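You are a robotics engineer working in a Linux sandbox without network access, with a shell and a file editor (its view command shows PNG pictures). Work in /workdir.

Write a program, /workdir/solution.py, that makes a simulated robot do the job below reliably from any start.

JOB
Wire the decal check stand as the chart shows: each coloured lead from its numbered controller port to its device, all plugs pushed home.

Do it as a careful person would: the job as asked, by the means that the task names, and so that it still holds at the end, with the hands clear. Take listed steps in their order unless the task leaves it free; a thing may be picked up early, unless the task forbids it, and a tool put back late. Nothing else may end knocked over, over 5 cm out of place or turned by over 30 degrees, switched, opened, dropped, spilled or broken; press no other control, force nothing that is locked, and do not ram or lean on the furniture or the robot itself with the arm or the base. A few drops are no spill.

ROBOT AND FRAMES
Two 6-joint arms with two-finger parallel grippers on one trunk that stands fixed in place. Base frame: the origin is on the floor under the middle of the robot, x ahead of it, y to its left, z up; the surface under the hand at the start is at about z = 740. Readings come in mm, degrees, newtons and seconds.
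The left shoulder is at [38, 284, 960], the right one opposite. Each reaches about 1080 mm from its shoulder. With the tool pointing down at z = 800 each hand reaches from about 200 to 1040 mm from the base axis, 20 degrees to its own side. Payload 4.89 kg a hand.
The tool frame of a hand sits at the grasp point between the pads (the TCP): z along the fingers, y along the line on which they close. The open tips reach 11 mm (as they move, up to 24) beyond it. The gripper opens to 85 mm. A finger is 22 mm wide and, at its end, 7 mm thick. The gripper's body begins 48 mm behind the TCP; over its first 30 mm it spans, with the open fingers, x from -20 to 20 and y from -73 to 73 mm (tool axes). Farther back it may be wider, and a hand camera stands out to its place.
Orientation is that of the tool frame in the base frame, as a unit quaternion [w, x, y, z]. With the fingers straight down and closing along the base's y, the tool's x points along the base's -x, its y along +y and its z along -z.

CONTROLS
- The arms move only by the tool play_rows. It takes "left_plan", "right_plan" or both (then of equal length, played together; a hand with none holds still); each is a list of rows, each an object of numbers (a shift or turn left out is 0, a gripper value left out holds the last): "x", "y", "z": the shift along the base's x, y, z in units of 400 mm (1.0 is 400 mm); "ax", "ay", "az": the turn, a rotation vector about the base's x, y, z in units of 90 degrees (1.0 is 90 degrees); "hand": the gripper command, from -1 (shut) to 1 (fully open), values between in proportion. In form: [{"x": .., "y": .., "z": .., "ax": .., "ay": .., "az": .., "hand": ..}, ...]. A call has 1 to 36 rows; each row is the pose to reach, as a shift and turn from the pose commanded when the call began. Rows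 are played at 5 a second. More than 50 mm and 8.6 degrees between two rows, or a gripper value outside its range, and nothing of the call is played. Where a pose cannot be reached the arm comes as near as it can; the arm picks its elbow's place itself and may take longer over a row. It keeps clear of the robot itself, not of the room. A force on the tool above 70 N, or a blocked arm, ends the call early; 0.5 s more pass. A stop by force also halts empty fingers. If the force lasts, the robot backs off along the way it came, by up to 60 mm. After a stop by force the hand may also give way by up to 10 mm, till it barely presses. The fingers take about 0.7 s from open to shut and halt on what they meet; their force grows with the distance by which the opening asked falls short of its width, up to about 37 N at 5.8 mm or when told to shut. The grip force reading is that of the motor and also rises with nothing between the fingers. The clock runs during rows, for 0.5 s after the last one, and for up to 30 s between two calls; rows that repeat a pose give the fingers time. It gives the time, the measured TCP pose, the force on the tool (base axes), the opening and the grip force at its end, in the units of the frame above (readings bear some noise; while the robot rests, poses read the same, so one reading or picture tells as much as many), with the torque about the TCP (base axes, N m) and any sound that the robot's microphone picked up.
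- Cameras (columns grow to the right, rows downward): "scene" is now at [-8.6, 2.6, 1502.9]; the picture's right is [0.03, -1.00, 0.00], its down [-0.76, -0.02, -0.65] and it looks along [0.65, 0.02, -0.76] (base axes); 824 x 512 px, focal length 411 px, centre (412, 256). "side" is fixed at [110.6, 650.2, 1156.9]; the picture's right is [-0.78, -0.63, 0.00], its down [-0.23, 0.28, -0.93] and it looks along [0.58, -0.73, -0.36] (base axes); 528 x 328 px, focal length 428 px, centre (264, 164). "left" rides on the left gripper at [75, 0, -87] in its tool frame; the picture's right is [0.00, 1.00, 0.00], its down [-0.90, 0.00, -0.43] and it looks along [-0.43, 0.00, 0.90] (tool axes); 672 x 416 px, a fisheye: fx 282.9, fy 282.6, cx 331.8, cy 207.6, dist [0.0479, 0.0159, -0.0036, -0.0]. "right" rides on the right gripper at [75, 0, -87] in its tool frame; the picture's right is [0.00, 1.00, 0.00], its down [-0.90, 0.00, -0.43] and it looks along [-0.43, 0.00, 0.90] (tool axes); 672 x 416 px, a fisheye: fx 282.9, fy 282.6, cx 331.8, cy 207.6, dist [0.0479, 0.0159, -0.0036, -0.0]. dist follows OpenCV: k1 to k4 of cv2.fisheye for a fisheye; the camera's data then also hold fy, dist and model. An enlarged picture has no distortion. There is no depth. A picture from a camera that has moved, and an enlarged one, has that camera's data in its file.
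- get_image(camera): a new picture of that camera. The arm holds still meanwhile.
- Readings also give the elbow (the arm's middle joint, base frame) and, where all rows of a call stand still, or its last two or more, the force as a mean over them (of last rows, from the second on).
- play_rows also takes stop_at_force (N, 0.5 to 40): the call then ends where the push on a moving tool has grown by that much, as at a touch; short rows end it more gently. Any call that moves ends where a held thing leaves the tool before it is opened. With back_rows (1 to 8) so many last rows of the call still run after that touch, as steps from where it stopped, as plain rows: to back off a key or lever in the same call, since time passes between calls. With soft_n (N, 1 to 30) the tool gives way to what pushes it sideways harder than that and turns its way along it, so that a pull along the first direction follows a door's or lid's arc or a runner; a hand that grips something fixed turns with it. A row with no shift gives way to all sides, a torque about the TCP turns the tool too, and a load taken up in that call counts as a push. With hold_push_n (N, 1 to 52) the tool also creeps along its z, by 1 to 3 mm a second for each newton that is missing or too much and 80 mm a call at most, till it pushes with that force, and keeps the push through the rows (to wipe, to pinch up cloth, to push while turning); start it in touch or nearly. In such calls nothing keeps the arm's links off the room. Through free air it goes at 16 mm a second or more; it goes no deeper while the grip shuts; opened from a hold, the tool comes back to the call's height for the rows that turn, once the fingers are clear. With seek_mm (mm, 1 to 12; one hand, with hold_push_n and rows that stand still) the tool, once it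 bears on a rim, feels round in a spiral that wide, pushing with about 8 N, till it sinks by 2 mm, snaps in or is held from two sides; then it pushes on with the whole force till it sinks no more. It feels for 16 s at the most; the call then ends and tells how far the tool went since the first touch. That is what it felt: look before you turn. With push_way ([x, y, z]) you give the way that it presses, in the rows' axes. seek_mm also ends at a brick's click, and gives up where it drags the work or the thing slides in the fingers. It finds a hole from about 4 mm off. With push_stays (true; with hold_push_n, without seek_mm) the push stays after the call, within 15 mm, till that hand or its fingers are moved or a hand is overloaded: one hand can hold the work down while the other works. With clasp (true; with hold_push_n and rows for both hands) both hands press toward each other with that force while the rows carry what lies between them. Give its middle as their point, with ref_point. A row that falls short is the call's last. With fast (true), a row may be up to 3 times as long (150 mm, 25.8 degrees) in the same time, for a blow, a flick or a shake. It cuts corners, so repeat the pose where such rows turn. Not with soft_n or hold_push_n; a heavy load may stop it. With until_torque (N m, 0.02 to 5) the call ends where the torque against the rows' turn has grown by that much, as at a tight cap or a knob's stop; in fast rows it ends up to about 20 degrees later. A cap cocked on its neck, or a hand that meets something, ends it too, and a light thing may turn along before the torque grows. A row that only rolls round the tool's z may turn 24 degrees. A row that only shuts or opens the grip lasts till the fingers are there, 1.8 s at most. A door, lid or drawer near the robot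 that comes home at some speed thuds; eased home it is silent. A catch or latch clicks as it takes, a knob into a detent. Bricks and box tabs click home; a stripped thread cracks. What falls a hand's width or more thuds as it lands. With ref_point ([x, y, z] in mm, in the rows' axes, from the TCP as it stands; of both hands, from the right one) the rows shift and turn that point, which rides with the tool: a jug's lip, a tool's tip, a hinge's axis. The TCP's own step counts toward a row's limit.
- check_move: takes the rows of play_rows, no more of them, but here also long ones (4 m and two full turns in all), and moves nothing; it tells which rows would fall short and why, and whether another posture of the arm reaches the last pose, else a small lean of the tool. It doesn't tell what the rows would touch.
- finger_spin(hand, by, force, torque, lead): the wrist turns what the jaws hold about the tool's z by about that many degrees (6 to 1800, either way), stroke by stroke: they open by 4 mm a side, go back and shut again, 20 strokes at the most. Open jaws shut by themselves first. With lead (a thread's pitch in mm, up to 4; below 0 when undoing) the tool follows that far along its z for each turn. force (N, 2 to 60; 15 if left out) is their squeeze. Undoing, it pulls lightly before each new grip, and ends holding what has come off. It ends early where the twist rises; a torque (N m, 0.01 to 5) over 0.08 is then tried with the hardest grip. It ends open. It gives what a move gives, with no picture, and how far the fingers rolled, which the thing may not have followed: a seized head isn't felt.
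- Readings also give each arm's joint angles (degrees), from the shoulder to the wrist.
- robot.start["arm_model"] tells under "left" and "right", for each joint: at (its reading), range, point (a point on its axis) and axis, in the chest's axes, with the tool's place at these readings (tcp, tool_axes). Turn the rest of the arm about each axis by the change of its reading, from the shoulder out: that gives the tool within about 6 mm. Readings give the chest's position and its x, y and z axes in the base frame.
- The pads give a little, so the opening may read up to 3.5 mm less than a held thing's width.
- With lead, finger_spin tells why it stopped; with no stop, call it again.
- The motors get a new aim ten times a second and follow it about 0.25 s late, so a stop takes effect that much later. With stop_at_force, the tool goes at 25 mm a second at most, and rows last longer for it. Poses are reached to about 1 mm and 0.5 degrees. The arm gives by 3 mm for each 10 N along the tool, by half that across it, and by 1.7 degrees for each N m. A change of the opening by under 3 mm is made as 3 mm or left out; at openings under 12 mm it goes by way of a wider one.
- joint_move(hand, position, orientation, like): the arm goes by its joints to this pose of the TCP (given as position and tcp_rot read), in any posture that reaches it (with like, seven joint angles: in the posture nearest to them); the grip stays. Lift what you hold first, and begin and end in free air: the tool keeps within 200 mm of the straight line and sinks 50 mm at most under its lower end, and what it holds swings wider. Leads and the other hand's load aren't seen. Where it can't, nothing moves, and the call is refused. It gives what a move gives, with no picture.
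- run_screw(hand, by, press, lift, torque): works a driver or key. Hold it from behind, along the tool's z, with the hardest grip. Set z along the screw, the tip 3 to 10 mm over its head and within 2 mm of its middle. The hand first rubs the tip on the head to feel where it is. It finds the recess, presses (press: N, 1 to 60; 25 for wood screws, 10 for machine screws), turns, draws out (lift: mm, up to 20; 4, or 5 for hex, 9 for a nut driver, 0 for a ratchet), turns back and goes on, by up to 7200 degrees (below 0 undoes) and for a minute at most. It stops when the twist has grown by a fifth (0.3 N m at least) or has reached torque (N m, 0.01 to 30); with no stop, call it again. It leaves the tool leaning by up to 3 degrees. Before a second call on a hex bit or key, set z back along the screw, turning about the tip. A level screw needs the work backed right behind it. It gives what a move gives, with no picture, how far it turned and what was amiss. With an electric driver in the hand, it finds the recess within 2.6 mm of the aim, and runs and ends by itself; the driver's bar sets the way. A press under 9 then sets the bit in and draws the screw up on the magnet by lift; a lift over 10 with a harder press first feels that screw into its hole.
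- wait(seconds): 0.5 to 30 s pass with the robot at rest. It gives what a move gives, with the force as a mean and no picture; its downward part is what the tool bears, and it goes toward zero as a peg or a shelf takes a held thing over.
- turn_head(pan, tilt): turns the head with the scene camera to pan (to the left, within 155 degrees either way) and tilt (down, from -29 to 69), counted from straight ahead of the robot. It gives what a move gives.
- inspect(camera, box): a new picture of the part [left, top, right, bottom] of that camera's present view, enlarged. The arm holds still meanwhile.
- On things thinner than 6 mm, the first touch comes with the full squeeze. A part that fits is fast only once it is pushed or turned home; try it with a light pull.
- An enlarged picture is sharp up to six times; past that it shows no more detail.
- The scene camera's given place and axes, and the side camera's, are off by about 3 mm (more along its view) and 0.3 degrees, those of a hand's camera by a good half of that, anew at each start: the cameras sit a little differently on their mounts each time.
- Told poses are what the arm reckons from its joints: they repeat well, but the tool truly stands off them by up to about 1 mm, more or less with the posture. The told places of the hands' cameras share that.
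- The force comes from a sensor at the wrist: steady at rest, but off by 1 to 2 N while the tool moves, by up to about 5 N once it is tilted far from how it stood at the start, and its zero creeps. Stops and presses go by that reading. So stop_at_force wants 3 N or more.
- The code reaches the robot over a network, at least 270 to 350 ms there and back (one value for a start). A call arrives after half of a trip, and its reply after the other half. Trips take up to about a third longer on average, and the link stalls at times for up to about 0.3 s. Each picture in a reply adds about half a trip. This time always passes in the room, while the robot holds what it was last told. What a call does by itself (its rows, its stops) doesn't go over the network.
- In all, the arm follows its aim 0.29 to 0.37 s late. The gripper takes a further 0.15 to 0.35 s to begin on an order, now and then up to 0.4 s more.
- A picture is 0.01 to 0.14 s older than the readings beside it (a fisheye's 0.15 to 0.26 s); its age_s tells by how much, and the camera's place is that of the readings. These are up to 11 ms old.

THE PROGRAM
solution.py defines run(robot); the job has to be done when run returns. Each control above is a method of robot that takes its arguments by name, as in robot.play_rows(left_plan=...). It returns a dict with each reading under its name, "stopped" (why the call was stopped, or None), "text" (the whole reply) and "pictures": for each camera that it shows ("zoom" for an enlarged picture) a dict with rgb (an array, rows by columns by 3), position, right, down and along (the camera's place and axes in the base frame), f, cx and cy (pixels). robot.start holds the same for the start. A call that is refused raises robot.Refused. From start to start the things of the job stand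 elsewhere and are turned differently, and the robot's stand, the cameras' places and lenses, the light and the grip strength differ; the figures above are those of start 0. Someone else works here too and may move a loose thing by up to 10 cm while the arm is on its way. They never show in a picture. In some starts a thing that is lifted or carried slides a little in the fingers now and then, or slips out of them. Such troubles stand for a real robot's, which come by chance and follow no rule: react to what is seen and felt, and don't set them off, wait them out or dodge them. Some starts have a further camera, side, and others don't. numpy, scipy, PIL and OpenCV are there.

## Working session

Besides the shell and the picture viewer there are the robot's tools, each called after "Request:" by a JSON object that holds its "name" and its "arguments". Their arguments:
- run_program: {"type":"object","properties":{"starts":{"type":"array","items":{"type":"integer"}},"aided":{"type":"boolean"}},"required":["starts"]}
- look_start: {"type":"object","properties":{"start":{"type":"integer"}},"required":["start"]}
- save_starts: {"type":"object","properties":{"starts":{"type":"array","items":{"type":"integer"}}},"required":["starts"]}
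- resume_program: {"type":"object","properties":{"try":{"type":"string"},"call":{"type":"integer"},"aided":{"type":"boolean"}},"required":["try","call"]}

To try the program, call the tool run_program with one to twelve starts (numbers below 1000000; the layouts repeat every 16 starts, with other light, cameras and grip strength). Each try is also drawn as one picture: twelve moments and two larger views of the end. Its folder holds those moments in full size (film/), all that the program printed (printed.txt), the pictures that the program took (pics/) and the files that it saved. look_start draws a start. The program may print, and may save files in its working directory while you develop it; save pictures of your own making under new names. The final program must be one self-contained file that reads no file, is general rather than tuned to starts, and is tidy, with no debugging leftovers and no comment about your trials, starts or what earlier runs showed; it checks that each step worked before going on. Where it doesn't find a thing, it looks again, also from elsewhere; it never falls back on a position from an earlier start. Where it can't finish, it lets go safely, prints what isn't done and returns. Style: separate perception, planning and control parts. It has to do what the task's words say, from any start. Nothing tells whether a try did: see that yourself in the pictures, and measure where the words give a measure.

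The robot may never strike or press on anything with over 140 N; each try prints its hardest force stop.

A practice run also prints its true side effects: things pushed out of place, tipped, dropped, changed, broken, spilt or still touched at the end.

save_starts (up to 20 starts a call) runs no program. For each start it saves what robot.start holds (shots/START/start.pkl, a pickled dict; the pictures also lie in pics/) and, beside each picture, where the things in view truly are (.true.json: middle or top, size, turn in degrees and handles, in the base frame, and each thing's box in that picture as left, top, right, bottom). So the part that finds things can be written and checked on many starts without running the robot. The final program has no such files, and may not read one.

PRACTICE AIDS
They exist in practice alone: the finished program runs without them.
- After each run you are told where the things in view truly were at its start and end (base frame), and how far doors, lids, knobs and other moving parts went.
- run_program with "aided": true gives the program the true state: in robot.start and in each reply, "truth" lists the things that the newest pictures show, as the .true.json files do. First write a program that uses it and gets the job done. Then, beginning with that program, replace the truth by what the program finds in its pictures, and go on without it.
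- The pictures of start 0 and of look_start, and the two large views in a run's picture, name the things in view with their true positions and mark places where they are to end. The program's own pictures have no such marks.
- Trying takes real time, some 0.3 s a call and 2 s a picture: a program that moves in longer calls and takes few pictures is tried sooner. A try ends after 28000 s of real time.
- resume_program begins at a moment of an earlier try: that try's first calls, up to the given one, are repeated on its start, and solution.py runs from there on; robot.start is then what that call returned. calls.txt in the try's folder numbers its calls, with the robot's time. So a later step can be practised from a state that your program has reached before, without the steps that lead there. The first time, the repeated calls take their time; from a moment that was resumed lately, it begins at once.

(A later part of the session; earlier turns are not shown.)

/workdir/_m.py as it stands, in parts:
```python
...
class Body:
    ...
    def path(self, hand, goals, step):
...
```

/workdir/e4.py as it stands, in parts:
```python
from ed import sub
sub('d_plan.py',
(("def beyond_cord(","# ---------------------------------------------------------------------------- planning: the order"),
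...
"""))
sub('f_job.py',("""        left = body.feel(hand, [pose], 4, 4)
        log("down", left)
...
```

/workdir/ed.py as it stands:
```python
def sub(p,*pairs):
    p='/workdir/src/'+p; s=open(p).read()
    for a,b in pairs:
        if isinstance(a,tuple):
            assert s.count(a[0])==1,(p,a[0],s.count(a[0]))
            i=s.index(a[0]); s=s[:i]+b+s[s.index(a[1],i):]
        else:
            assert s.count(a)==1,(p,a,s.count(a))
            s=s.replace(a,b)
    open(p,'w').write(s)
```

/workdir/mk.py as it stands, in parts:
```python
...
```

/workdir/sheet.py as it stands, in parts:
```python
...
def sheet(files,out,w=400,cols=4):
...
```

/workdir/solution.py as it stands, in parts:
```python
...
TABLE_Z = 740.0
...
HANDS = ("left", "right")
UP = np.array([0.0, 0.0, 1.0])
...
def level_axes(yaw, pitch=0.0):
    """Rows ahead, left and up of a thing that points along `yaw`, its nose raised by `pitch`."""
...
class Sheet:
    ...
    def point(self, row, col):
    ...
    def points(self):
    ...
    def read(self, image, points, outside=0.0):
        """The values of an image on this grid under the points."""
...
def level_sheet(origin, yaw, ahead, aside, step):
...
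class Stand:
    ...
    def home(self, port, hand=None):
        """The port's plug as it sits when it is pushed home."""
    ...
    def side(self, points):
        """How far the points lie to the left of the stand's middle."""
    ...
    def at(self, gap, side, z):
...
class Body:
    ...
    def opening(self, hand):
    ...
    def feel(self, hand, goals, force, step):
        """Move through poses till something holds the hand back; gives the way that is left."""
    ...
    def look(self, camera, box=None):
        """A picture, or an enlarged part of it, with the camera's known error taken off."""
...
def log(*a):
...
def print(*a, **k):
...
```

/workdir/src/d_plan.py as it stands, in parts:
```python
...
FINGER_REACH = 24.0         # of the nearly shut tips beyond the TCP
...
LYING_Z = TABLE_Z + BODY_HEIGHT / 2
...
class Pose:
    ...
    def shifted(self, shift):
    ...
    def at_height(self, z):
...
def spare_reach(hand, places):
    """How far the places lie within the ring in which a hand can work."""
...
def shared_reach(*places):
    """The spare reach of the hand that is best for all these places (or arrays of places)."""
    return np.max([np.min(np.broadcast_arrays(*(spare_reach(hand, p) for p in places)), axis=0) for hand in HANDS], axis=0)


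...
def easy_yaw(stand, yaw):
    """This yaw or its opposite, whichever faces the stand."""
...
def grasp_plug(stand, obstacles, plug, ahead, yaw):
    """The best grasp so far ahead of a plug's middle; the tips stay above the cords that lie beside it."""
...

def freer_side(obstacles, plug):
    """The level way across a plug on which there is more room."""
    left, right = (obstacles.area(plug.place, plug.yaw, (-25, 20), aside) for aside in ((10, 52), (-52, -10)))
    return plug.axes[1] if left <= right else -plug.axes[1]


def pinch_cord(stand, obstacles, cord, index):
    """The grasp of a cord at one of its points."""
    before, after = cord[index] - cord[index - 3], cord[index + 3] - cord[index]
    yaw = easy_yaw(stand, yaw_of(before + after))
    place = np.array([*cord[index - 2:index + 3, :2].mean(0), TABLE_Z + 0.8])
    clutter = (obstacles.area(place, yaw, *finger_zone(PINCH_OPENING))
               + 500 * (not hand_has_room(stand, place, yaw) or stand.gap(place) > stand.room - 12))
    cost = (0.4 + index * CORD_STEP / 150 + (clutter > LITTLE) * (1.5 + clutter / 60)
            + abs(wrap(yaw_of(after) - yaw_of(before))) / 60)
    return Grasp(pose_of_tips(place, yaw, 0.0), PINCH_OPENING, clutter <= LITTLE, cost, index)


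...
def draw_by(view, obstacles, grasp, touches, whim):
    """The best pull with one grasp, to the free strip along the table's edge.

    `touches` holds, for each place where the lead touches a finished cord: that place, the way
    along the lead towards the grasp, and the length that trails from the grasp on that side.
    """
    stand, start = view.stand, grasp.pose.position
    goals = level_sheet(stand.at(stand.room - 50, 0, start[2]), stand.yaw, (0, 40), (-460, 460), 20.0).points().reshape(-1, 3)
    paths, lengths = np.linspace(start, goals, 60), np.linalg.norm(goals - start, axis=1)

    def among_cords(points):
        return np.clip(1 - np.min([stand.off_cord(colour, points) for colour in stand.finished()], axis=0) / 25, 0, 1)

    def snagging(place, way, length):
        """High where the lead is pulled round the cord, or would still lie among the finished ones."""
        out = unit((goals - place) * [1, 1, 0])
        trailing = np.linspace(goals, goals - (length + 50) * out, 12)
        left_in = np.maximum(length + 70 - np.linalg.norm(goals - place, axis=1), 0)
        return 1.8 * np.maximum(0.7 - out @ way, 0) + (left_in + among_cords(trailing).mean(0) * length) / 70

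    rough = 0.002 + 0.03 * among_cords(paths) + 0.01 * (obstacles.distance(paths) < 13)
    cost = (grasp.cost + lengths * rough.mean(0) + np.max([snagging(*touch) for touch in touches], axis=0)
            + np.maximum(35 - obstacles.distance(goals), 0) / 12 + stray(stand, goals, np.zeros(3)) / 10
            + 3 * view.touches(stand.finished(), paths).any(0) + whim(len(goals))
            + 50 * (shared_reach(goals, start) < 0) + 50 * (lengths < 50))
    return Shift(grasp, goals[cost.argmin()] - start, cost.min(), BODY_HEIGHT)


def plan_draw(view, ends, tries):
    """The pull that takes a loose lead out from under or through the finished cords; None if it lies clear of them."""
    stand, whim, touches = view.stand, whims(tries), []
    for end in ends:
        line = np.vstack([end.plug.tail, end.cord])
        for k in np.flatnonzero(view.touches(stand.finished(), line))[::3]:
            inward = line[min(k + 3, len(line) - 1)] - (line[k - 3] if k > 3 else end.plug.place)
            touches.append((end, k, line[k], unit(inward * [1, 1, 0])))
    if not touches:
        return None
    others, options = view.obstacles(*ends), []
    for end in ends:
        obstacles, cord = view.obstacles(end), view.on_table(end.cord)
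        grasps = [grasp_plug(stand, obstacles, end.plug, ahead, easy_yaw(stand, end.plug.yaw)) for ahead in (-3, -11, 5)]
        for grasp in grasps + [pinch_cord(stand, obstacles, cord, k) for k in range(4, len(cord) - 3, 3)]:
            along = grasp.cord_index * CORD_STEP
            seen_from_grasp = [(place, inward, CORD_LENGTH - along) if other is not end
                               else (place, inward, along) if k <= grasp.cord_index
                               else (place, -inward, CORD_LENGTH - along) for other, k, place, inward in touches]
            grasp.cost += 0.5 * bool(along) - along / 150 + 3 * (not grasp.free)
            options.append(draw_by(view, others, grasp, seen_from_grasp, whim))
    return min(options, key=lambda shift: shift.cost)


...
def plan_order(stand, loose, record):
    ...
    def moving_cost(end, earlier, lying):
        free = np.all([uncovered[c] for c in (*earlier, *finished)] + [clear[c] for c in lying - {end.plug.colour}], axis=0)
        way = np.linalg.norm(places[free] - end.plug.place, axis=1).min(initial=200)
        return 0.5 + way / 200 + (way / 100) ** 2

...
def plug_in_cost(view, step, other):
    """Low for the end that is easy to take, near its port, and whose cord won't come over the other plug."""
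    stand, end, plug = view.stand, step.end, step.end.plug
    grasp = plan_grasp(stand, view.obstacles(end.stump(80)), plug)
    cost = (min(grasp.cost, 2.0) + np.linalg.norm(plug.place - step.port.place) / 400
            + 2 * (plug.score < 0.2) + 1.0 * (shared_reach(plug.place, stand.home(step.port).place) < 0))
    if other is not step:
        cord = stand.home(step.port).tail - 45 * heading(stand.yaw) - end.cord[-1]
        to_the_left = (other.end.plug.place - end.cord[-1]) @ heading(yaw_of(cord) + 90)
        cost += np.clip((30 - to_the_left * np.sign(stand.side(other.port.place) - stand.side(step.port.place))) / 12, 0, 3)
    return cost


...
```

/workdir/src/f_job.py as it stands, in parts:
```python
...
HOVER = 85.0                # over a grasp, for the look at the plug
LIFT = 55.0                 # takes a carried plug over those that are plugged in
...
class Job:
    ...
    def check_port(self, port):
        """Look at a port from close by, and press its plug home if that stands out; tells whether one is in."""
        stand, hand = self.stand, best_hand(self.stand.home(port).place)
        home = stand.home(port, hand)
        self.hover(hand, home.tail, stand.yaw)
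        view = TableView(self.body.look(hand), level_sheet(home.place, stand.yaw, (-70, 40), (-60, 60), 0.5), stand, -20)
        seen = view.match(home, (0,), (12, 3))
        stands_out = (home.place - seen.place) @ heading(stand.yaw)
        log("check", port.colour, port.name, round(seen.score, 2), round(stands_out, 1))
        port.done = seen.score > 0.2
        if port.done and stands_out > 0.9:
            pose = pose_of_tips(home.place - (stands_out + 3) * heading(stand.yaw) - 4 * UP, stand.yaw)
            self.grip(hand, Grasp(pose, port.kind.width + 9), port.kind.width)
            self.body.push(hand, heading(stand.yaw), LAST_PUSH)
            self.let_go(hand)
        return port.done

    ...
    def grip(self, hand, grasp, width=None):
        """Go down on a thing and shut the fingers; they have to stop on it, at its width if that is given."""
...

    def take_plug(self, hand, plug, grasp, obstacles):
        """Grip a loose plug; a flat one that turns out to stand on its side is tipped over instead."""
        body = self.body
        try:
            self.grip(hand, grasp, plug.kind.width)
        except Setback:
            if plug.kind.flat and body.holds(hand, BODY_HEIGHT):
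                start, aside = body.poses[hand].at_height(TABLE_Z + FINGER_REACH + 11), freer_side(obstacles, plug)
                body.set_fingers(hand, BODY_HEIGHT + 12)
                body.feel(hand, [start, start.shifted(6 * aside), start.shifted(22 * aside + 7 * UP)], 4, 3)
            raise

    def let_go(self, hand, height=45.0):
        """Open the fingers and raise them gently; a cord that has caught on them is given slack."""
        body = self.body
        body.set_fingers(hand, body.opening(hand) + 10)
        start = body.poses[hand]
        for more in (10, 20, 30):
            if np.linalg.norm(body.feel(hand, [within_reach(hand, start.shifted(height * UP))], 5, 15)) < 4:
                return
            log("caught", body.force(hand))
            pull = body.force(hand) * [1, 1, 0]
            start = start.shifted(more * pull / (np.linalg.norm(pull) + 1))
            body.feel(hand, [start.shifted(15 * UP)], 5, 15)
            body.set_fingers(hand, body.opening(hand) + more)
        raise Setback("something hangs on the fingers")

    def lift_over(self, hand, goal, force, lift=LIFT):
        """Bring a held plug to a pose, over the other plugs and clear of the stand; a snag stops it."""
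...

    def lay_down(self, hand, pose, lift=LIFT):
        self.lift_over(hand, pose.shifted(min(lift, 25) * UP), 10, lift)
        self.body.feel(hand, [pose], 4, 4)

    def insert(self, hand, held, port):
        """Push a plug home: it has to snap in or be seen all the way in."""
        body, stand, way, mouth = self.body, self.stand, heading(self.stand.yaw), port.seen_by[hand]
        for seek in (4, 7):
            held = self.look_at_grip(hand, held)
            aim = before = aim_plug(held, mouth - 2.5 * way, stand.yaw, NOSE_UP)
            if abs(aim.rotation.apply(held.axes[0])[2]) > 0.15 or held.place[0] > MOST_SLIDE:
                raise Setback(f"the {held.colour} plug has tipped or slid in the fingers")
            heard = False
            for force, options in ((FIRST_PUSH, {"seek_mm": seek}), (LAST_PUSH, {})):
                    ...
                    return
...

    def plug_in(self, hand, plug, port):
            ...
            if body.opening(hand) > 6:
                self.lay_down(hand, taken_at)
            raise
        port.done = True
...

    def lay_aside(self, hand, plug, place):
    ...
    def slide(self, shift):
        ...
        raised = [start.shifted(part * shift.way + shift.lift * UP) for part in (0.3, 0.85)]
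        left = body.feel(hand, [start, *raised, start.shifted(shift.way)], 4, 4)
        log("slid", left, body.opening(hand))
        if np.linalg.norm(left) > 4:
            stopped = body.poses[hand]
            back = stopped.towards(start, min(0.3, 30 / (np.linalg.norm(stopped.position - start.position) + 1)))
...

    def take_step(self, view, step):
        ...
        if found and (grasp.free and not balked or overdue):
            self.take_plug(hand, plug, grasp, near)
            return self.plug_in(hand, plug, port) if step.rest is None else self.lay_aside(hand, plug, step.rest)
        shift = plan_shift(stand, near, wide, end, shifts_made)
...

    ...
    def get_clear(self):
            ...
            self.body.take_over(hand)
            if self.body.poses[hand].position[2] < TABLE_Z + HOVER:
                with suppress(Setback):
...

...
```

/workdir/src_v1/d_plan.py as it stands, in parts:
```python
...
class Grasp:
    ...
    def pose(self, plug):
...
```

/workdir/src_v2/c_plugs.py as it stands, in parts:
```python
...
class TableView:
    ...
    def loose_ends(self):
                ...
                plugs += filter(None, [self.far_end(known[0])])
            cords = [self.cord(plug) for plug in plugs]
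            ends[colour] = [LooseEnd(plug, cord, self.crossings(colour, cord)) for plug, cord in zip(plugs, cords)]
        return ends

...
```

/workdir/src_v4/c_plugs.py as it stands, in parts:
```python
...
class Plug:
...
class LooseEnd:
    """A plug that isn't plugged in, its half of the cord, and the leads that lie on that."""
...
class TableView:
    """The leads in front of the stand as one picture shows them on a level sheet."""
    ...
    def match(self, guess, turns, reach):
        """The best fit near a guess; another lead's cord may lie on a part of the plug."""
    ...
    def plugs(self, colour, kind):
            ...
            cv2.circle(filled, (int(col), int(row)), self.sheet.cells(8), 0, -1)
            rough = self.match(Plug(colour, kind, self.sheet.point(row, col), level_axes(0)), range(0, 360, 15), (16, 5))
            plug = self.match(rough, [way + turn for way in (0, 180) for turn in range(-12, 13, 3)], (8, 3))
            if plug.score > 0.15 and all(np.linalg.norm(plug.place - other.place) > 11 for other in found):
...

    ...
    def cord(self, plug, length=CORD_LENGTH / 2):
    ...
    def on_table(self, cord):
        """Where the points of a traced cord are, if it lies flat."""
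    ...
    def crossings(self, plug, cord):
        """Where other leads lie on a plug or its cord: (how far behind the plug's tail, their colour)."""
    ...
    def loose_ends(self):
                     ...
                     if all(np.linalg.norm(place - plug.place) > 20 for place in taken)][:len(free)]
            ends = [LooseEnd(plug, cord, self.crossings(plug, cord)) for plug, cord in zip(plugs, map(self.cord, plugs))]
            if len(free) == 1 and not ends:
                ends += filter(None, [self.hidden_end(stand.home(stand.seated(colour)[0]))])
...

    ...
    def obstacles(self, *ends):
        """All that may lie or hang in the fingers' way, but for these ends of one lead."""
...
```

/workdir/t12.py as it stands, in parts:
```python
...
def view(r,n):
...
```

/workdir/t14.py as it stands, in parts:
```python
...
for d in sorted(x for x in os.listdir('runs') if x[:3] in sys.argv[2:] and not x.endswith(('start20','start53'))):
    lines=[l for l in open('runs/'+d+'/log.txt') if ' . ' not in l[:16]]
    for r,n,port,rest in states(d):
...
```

```bash
cd /workdir; cat > /tmp/ed3.py <<'EOF'
import sys; sys.path.insert(0,'/workdir')
from ed import sub
sub('f_job.py',
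 (('    def take_plug(self','    def let_go(self'),''),
 ("            self.take_plug(hand, plug, grasp, near)\n","            self.grip(hand, grasp, plug.kind.width)\n"))
sub('d_plan.py',(('def freer_side(','def pinch_cord('),''))
EOF
python3 /tmp/ed3.py; python3 mk.py final; diff -r src src_v4; awk 'length>120{print FILENAME":"FNR": "length}' src/*.py
```

```text
diff -r src/d_plan.py src_v4/d_plan.py
7,8c7
< FINGER_THICKNESS = 7.0      # at the tip
< FINGER_BACK = 5.0           # by which a finger is thicker just above its tip
---
> FINGER_THICKNESS = 7.0
129d127
<         grazed = obstacles.area(place, yaw, *finger_zone(opening + 2 * FINGER_BACK), "plugs")
133c131
<         cost = (0.05 * (6 - play) + 0.04 * abs(aside) + grazed / 200 + (beside > LITTLE) * (0.4 + beside / 300)
---
>         cost = (0.05 * (6 - play) + 0.04 * abs(aside) + (beside > LITTLE) * (0.4 + beside / 300)
diff -r src/f_job.py src_v4/f_job.py
11d10
< MOST_SLIDE = 4.5            # of a plug's middle behind the TCP; with more, the fingers meet the panel first
224,226c223,224
<             if abs(aim.rotation.apply(held.axes[0])[2]) > 0.15 or held.place[0] > MOST_SLIDE:
<                 raise Setback(f"the {held.colour} plug has tipped or slid in the fingers")
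<             heard = False
---
>             if abs(aim.rotation.apply(held.axes[0])[2]) > 0.15:
>                 raise Setback(f"the {held.colour} plug has tipped in the fingers")
229c227
<                 heard |= body.push(hand, way, force, **options)
---
>                 heard = body.push(hand, way, force, **options)
234c232
<                 if depth > held.kind.nose - (2.5 if heard else 0.2) and (heard or force == LAST_PUSH):
---
>                 if depth > held.kind.nose - (2.5 if heard else 1.2) and (heard or force == LAST_PUSH):
242c240
<     def plug_in(self, hand, plug, port):
---
>     def plug_in(self, hand, plug, grasp, port):
243a242
>         self.grip(hand, grasp, plug.kind.width)
258c257,258
<     def lay_aside(self, hand, plug, place):
---
>     def lay_aside(self, hand, plug, grasp, place):
>         self.grip(hand, grasp, plug.kind.width)
299,300c299,301
<             self.grip(hand, grasp, plug.kind.width)
<             return self.plug_in(hand, plug, port) if step.rest is None else self.lay_aside(hand, plug, step.rest)
---
>             if step.rest is None:
>                 return self.plug_in(hand, plug, grasp, port)
>             return self.lay_aside(hand, plug, grasp, step.rest)
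src/c_plugs.py:150: 121
src/c_plugs.py:223: 121
src/d_plan.py:64: 123
src/d_plan.py:323: 126
src/d_plan.py:357: 121
src/d_plan.py:396: 124
src/d_plan.py:434: 124
src/f_job.py:165: 121
src/f_job.py:284: 123
src/f_job.py:304: 155
src/f_job.py:332: 146
```

```bash
cd /workdir; awk '$1>=150 && $1<=158' runs/014_start125/log.txt | cut -c1-130; for r in runs/01[3458]_*; do grep -H -B2 -A1 "PRINT Trying again: stopped" $r/log.txt | cut -c6-125 | sed 's/\/log.txt//; s/stopped in row/STOP/'; done | head -70
```

```text
150 t436   . 9 ([703.6, -465.4, 855.9], [0.2, -0.1, -0.1], 84.8)
151 t436 close [-2.3 -1.5  0. ] 0 0.84
151 t436 grasp True 0.92
152 t439   . 7 ([699.7, -464.4, 804.4], [0.4, 0.0, 0.4], 25.5)
153 t442   . 11 ([699.8, -464.2, 768.6], [0.4, -0.3, -0.5], 25.5)
153 t442 down [0. 0. 0.]
154 t449   . 4 ([699.9, -464.2, 768.6], [1.0, -0.5, -0.7], 14.3)
154 t449 width 14.3
155 t455   . 15 ([734.2, -422.2, 825.5], [1.3, -2.3, -1.6], 15.1) stopped in row 8 (right hand): the force on the tool changed by 
156 t458   . 8 ([712.4, -447.9, 826.3], [0.3, 0.1, -0.5], 14.0) stopped in row 5 (right hand): the force on the tool changed by as
156 t458 PRINT Trying again: stopped in row 5 (right hand): the force on the tool changed by as much as was asked; the commanded p
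157 t460   . 10 ([519.7, -579.9, 1120.3], [0.3, 0.4, -0.4], 0.0) heard: pop, thud
013_start20-264 t818   . 5 ([797.6, 19.4, 793.0], [-0.4, -0.2, 0.8], 14.1)
013_start20-265 t820   . 8 ([798.4, 19.2, 768.4], [0.4, -0.2, 1.3], 14.1)
013_start20:265 t820 PRINT Trying again: STOP 4 (left hand): the force on the tool changed by as much 
013_start20-266 t822   . 4 ([798.4, 19.2, 768.4], [0.7, -0.2, 0.7], 24.3)

013_start20-459 t1318   . 14 ([808.9, 279.6, 824.6], [1.1, 2.6, -1.3], 18.1) STOP 8 (left hand): the f
013_start20-460 t1318   . 7 ([806.3, 279.4, 823.5], [0.9, 2.7, -0.2], 19.2) stops so far: 1, the hardest at 70 N
013_start20:460 t1318 PRINT Trying again: STOP 1 (left hand): the force on the tool passed its limit a
013_start20-461 t1320   . 4 ([806.6, 278.9, 824.7], [0.0, 0.0, 1.2], 29.3) stops so far: 1, the hardest at 70 N
013_start21-252 t790   . 21 ([683.3, -4.6, 791.2], [0.4, 0.2, -0.5], 13.6)
013_start21-253 t793   . 8 ([682.8, -4.7, 768.6], [-0.7, 0.6, 2.0], 13.6) STOP 8 (left hand): the forc
013_start21:253 t793 PRINT Trying again: STOP 22 (left hand): the force on the tool changed by as much
013_start21-254 t795   . 4 ([682.9, -4.6, 767.5], [0.2, 0.6, 0.1], 23.5)

013_start21-264 t854   . 21 ([680.0, 5.5, 793.6], [-0.6, 0.5, 0.5], 13.6)
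013_start21-265 t856   . 8 ([679.9, 5.5, 769.0], [-0.2, 1.4, -0.5], 13.6)
013_start21:265 t856 PRINT Trying again: STOP 21 (left hand): the force on the tool changed by as much
013_start21-266 t858   . 4 ([679.9, 5.7, 769.2], [-0.2, 0.9, -0.1], 23.5)

013_start21-276 t917   . 21 ([679.0, 9.7, 794.2], [0.1, 0.7, 0.4], 14.1)
013_start21-277 t920   . 8 ([679.1, 9.8, 769.8], [0.2, 0.7, 0.5], 14.1)
013_start21:277 t920 PRINT Trying again: STOP 21 (left hand): the force on the tool changed by as much
013_start21-278 t921   . 4 ([679.2, 9.8, 768.8], [0.4, 0.6, 0.1], 24.9)
013_start28-103 t269 width 13.6
013_start28-104 t273   . 8 ([612.4, -256.6, 794.6], [4.8, 2.0, -1.2], 13.6) STOP 5 (right hand): the f
013_start28:104 t273 PRINT Trying again: STOP 5 (right hand): the force on the tool changed by as much
013_start28-105 t276   . 4 ([610.6, -256.0, 793.9], [0.7, 0.7, -0.3], 23.2)
013_start37-213 t683   . 21 ([710.1, -17.2, 790.1], [-0.3, 0.0, -0.3], 13.6)
013_start37-214 t686   . 8 ([710.1, -17.2, 765.0], [-0.7, 0.2, 0.1], 13.6)
013_start37:214 t686 PRINT Trying again: STOP 22 (left hand): the force on the tool changed by as much
013_start37-215 t687   . 4 ([710.1, -17.2, 765.1], [-0.8, 0.3, 0.0], 23.7)

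013_start37-225 t748   . 21 ([702.6, -15.9, 790.7], [-0.1, -0.4, -0.1], 13.6)
013_start37-226 t750   . 8 ([702.8, -16.0, 767.6], [-1.1, -0.4, 1.3], 13.6) STOP 8 (left hand): the fo
013_start37:226 t750 PRINT Trying again: STOP 22 (left hand): the force on the tool changed by as much
013_start37-227 t752   . 4 ([702.6, -15.6, 766.8], [-0.1, -0.2, 0.1], 23.7)

013_start37-237 t812   . 21 ([703.0, -2.4, 794.0], [-0.5, -0.4, -0.3], 13.6)
013_start37-238 t815   . 8 ([703.3, -2.5, 769.2], [-0.2, 0.5, 0.3], 13.6)
013_start37:238 t815 PRINT Trying again: STOP 21 (left hand): the force on the tool changed by as much
013_start37-239 t817   . 4 ([703.3, -2.5, 769.2], [0.0, 0.2, 0.1], 23.2)
013_start53-247 t777   . 18 ([733.2, -2.3, 793.5], [-0.2, 1.6, 0.5], 13.7)
013_start53-248 t779   . 8 ([733.3, -2.4, 769.0], [-0.5, 1.7, 0.9], 13.7)
013_start53:248 t779 PRINT Trying again: STOP 18 (left hand): the force on the tool changed by as much
013_start53-249 t781   . 4 ([733.3, -2.4, 768.9], [-0.4, 1.9, 0.9], 23.6)

013_start53-288 t919   . 18 ([708.9, 45.1, 790.0], [-0.1, 1.3, 0.6], 13.7)
013_start53-289 t922   . 8 ([709.0, 45.4, 765.2], [0.1, 1.4, 0.9], 13.7)
013_start53:289 t922 PRINT Trying again: STOP 19 (left hand): the force on the tool changed by as much
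013_start53-290 t924   . 4 ([709.1, 45.5, 765.3], [0.2, 1.1, 1.0], 23.2)

013_start53-310 t1005   . 17 ([725.6, 78.8, 793.8], [0.3, 1.3, 1.2], 14.1)
013_start53-311 t1008   . 8 ([725.7, 78.7, 768.4], [-0.1, 0.9, 1.1], 14.1)
013_start53:311 t1008 PRINT Trying again: STOP 17 (left hand): the force on the tool changed by as muc
013_start53-312 t1009   . 4 ([725.8, 78.7, 768.6], [0.7, 0.2, 0.8], 24.3)
013_start69-173 t533   . 5 ([777.7, 135.9, 793.1], [0.0, 0.3, 0.3], 19.2)
013_start69-174 t536   . 8 ([777.8, 135.8, 768.5], [0.3, -0.5, 0.6], 18.9)
013_start69:174 t536 PRINT Trying again: STOP 3 (right hand): the force on the tool changed by as much
013_start69-175 t538   . 4 ([777.7, 135.7, 768.4], [0.4, -0.3, 0.0], 28.8)

013_start69-298 t973   . 19 ([676.3, 44.7, 791.4], [-0.9, 0.3, 0.0], 13.4)
013_start69-299 t976   . 8 ([676.0, 44.9, 765.9], [-1.1, 0.9, -0.3], 13.4)
013_start69:299 t976 PRINT Trying again: STOP 20 (left hand): the force on the tool changed by as much
013_start69-300 t978   . 4 ([676.0, 44.9, 766.0], [-0.9, 0.9, 0.2], 23.7)

013_start69-311 t1035   . 2 ([670.0, 53.6, 790.2], [-1.3, 1.1, -0.3], 13.4)
013_start69-312 t1038   . 8 ([669.6, 53.9, 766.1], [-1.2, 1.5, -0.1], 13.4)
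013_start69:312 t1038 PRINT Trying again: STOP 20 (left hand): the force on the tool changed by as muc
013_start69-313 t1039   . 4 ([669.6, 54.0, 766.3], [-0.7, 1.3, -0.3], 23.7)
```

```bash
cd /workdir; cat > /tmp/ed4.py <<'EOF'
import sys; sys.path.insert(0,'/workdir')
from ed import sub
sub('f_job.py',
 (('    def lay_down(self','    def insert(self'),'''    def lay_down(self, hand, pose, lift):
        """Lay a held plug at a pose or, if something holds it back on the way, where it has got to."""
        try:
            self.lift_over(hand, pose.shifted(min(lift, 25) * UP), 10, lift)
        except Setback:
            self.body.feel(hand, [self.body.poses[hand].at_height(pose.position[2])], 4, 4)
            raise
        self.body.feel(hand, [pose], 4, 4)

'''),
 ('''                self.lay_down(hand, taken_at)
''','''                carried = np.linalg.norm((body.poses[hand].position - taken_at.position)[:2])
                self.lay_down(hand, taken_at, min(carried + 5, LIFT))
'''),
 ('''    def plug_in(self, hand, plug, port):
''','''    def plug_in(self, hand, plug, port):
        """Carry a gripped plug to its port and push it home; if that fails, it is laid back."""
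'''),
 ('''    def lay_aside(self, hand, plug, place):
''','''    def lay_aside(self, hand, plug, place):
        """Move a gripped plug to another place on the table, keeping it low."""
'''),
 ("position[2] < TABLE_Z + HOVER:","position[2] < LYING_Z + FINGER_REACH + (LIFT + HOVER) / 2:"),
 ('''        view = TableView(self.body.look(hand), level_sheet(home.place, stand.yaw, (-70, 40), (-60, 60), 0.5), stand, -20)
        seen = view.match(home, (0,), (12, 3))
''','''        sheet = level_sheet(home.place, stand.yaw, (-70, 40), (-60, 60), 0.5)
        seen = TableView(self.body.look(hand), sheet, stand, -20).match(home, (0,), (12, 3))
'''),
 ('''        left = body.feel(hand, [start, *raised, start.shifted(shift.way)], 4, 4)
        log("slid", left, body.opening(hand))
        if np.linalg.norm(left) > 4:
''','''        short_by = body.feel(hand, [start, *raised, start.shifted(shift.way)], 4, 4)
        log("slid", short_by, body.opening(hand))
        if np.linalg.norm(short_by) > 4:
'''),
)
sub('c_plugs.py',
 ('''            rough = self.match(Plug(colour, kind, self.sheet.point(row, col), level_axes(0)), range(0, 360, 15), (16, 5))
''','''            guess = Plug(colour, kind, self.sheet.point(row, col), level_axes(0))
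            rough = self.match(guess, range(0, 360, 15), (16, 5))
'''),
 ('''            ends = [LooseEnd(plug, cord, self.crossings(plug, cord)) for plug, cord in zip(plugs, map(self.cord, plugs))]
''','''            cords = [self.cord(plug) for plug in plugs]
            ends = [LooseEnd(plug, cord, self.crossings(plug, cord)) for plug, cord in zip(plugs, cords)]
'''))
sub('d_plan.py',
 ('''    return np.max([np.min(np.broadcast_arrays(*(spare_reach(hand, p) for p in places)), axis=0) for hand in HANDS], axis=0)
''','''    spare = [np.broadcast_arrays(*(spare_reach(hand, place) for place in places)) for hand in HANDS]
    return np.min(spare, axis=1).max(axis=0)
'''),
 ('''    goals = level_sheet(stand.at(stand.room - 50, 0, start[2]), stand.yaw, (0, 40), (-460, 460), 20.0).points().reshape(-1, 3)
''','''    strip = level_sheet(stand.at(stand.room - 50, 0, start[2]), stand.yaw, (0, 40), (-460, 460), 20.0)
    goals = strip.points().reshape(-1, 3)
'''),
 ('''        obstacles, cord = view.obstacles(end), view.on_table(end.cord)
        grasps = [grasp_plug(stand, obstacles, end.plug, ahead, easy_yaw(stand, end.plug.yaw)) for ahead in (-3, -11, 5)]
''','''        obstacles, cord, yaw = view.obstacles(end), view.on_table(end.cord), easy_yaw(stand, end.plug.yaw)
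        grasps = [grasp_plug(stand, obstacles, end.plug, ahead, yaw) for ahead in (-3, -11, 5)]
'''),
 ('''        free = np.all([uncovered[c] for c in (*earlier, *finished)] + [clear[c] for c in lying - {end.plug.colour}], axis=0)
''','''        free = np.all([uncovered[colour] for colour in (*earlier, *finished)]
                      + [clear[colour] for colour in lying - {end.plug.colour}], axis=0)
'''),
 ('''        cost += np.clip((30 - to_the_left * np.sign(stand.side(other.port.place) - stand.side(step.port.place))) / 12, 0, 3)
''','''        its_side = np.sign(stand.side(other.port.place) - stand.side(step.port.place))
        cost += np.clip((30 - to_the_left * its_side) / 12, 0, 3)
'''))
EOF
python3 /tmp/ed4.py; python3 mk.py final; awk 'length>120{print FNR": "length}' solution.py
python3 - <<'EOF'
import ast,re
src=open('/workdir/solution.py').read(); t=ast.parse(src)
words=re.findall(r'[A-Za-z_]\w*',src)
from collections import Counter
c=Counter(words)
names=set()
for n in ast.walk(t):
    if isinstance(n,(ast.FunctionDef,ast.ClassDef)): names.add(n.name)
    if isinstance(n,(ast.Import,ast.ImportFrom)): names|={a.asname or a.name for a in n.names}
for n in t.body:
    if isinstance(n,ast.Assign):
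        for x in ast.walk(n):
            if isinstance(x,ast.Name) and isinstance(x.ctx,ast.Store): names.add(x.id)
print('once:',[n for n in names if c[n]<2])
for f in ast.walk(t):
    if isinstance(f,ast.FunctionDef):
        st={x.id for x in ast.walk(f) if isinstance(x,ast.Name) and isinstance(x.ctx,ast.Store)}|{a.arg for a in f.args.args}
        ld={x.id for x in ast.walk(f) if isinstance(x,ast.Name) and isinstance(x.ctx,ast.Load)}
        if st-ld-{'_','self'}: print(f.name,st-ld)
EOF
grep -n "log(" solution.py | grep -v np.log; grep -n -B3 "^# ------" solution.py | grep -c . ; sed -n 163,170p solution.py; wc -l solution.py
```

```text
once: []
59
                     for a in ahead for s in aside for u in up])


# ---------------------------------------------------------------------------- perception: the stand

@dataclass(eq=False)
class Port:
    name: str
1720 solution.py
```

```bash
cd /workdir; cp -r src src_v5; python3 mk.py; cat ends.py
```

```text
from dev import *
import sys,glob
# last picture of the film, and last head view of each run
out=[]
for d in sys.argv[1:]:
    r=Run(d); st=r.stand
    n=[m[0] for m in r.meta if m[1]['camera']=='scene'][-1]
    P=r.pic(n); sh=M.level_sheet(st.at(0,0,747),st.yaw,(-360,40),(-490,490),1.0)
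    im=P.sample(sh.points())[::-1,::-1,::-1]; im=np.clip(im*170/np.median(im[im>0]),0,255).astype(np.uint8).copy()
    cv2.putText(im,'%s:%d'%(d[9:],n),(3,385),0,1.2,(255,0,255),2); out.append(im)
sheet(out,'v/a.png',660,3)
```

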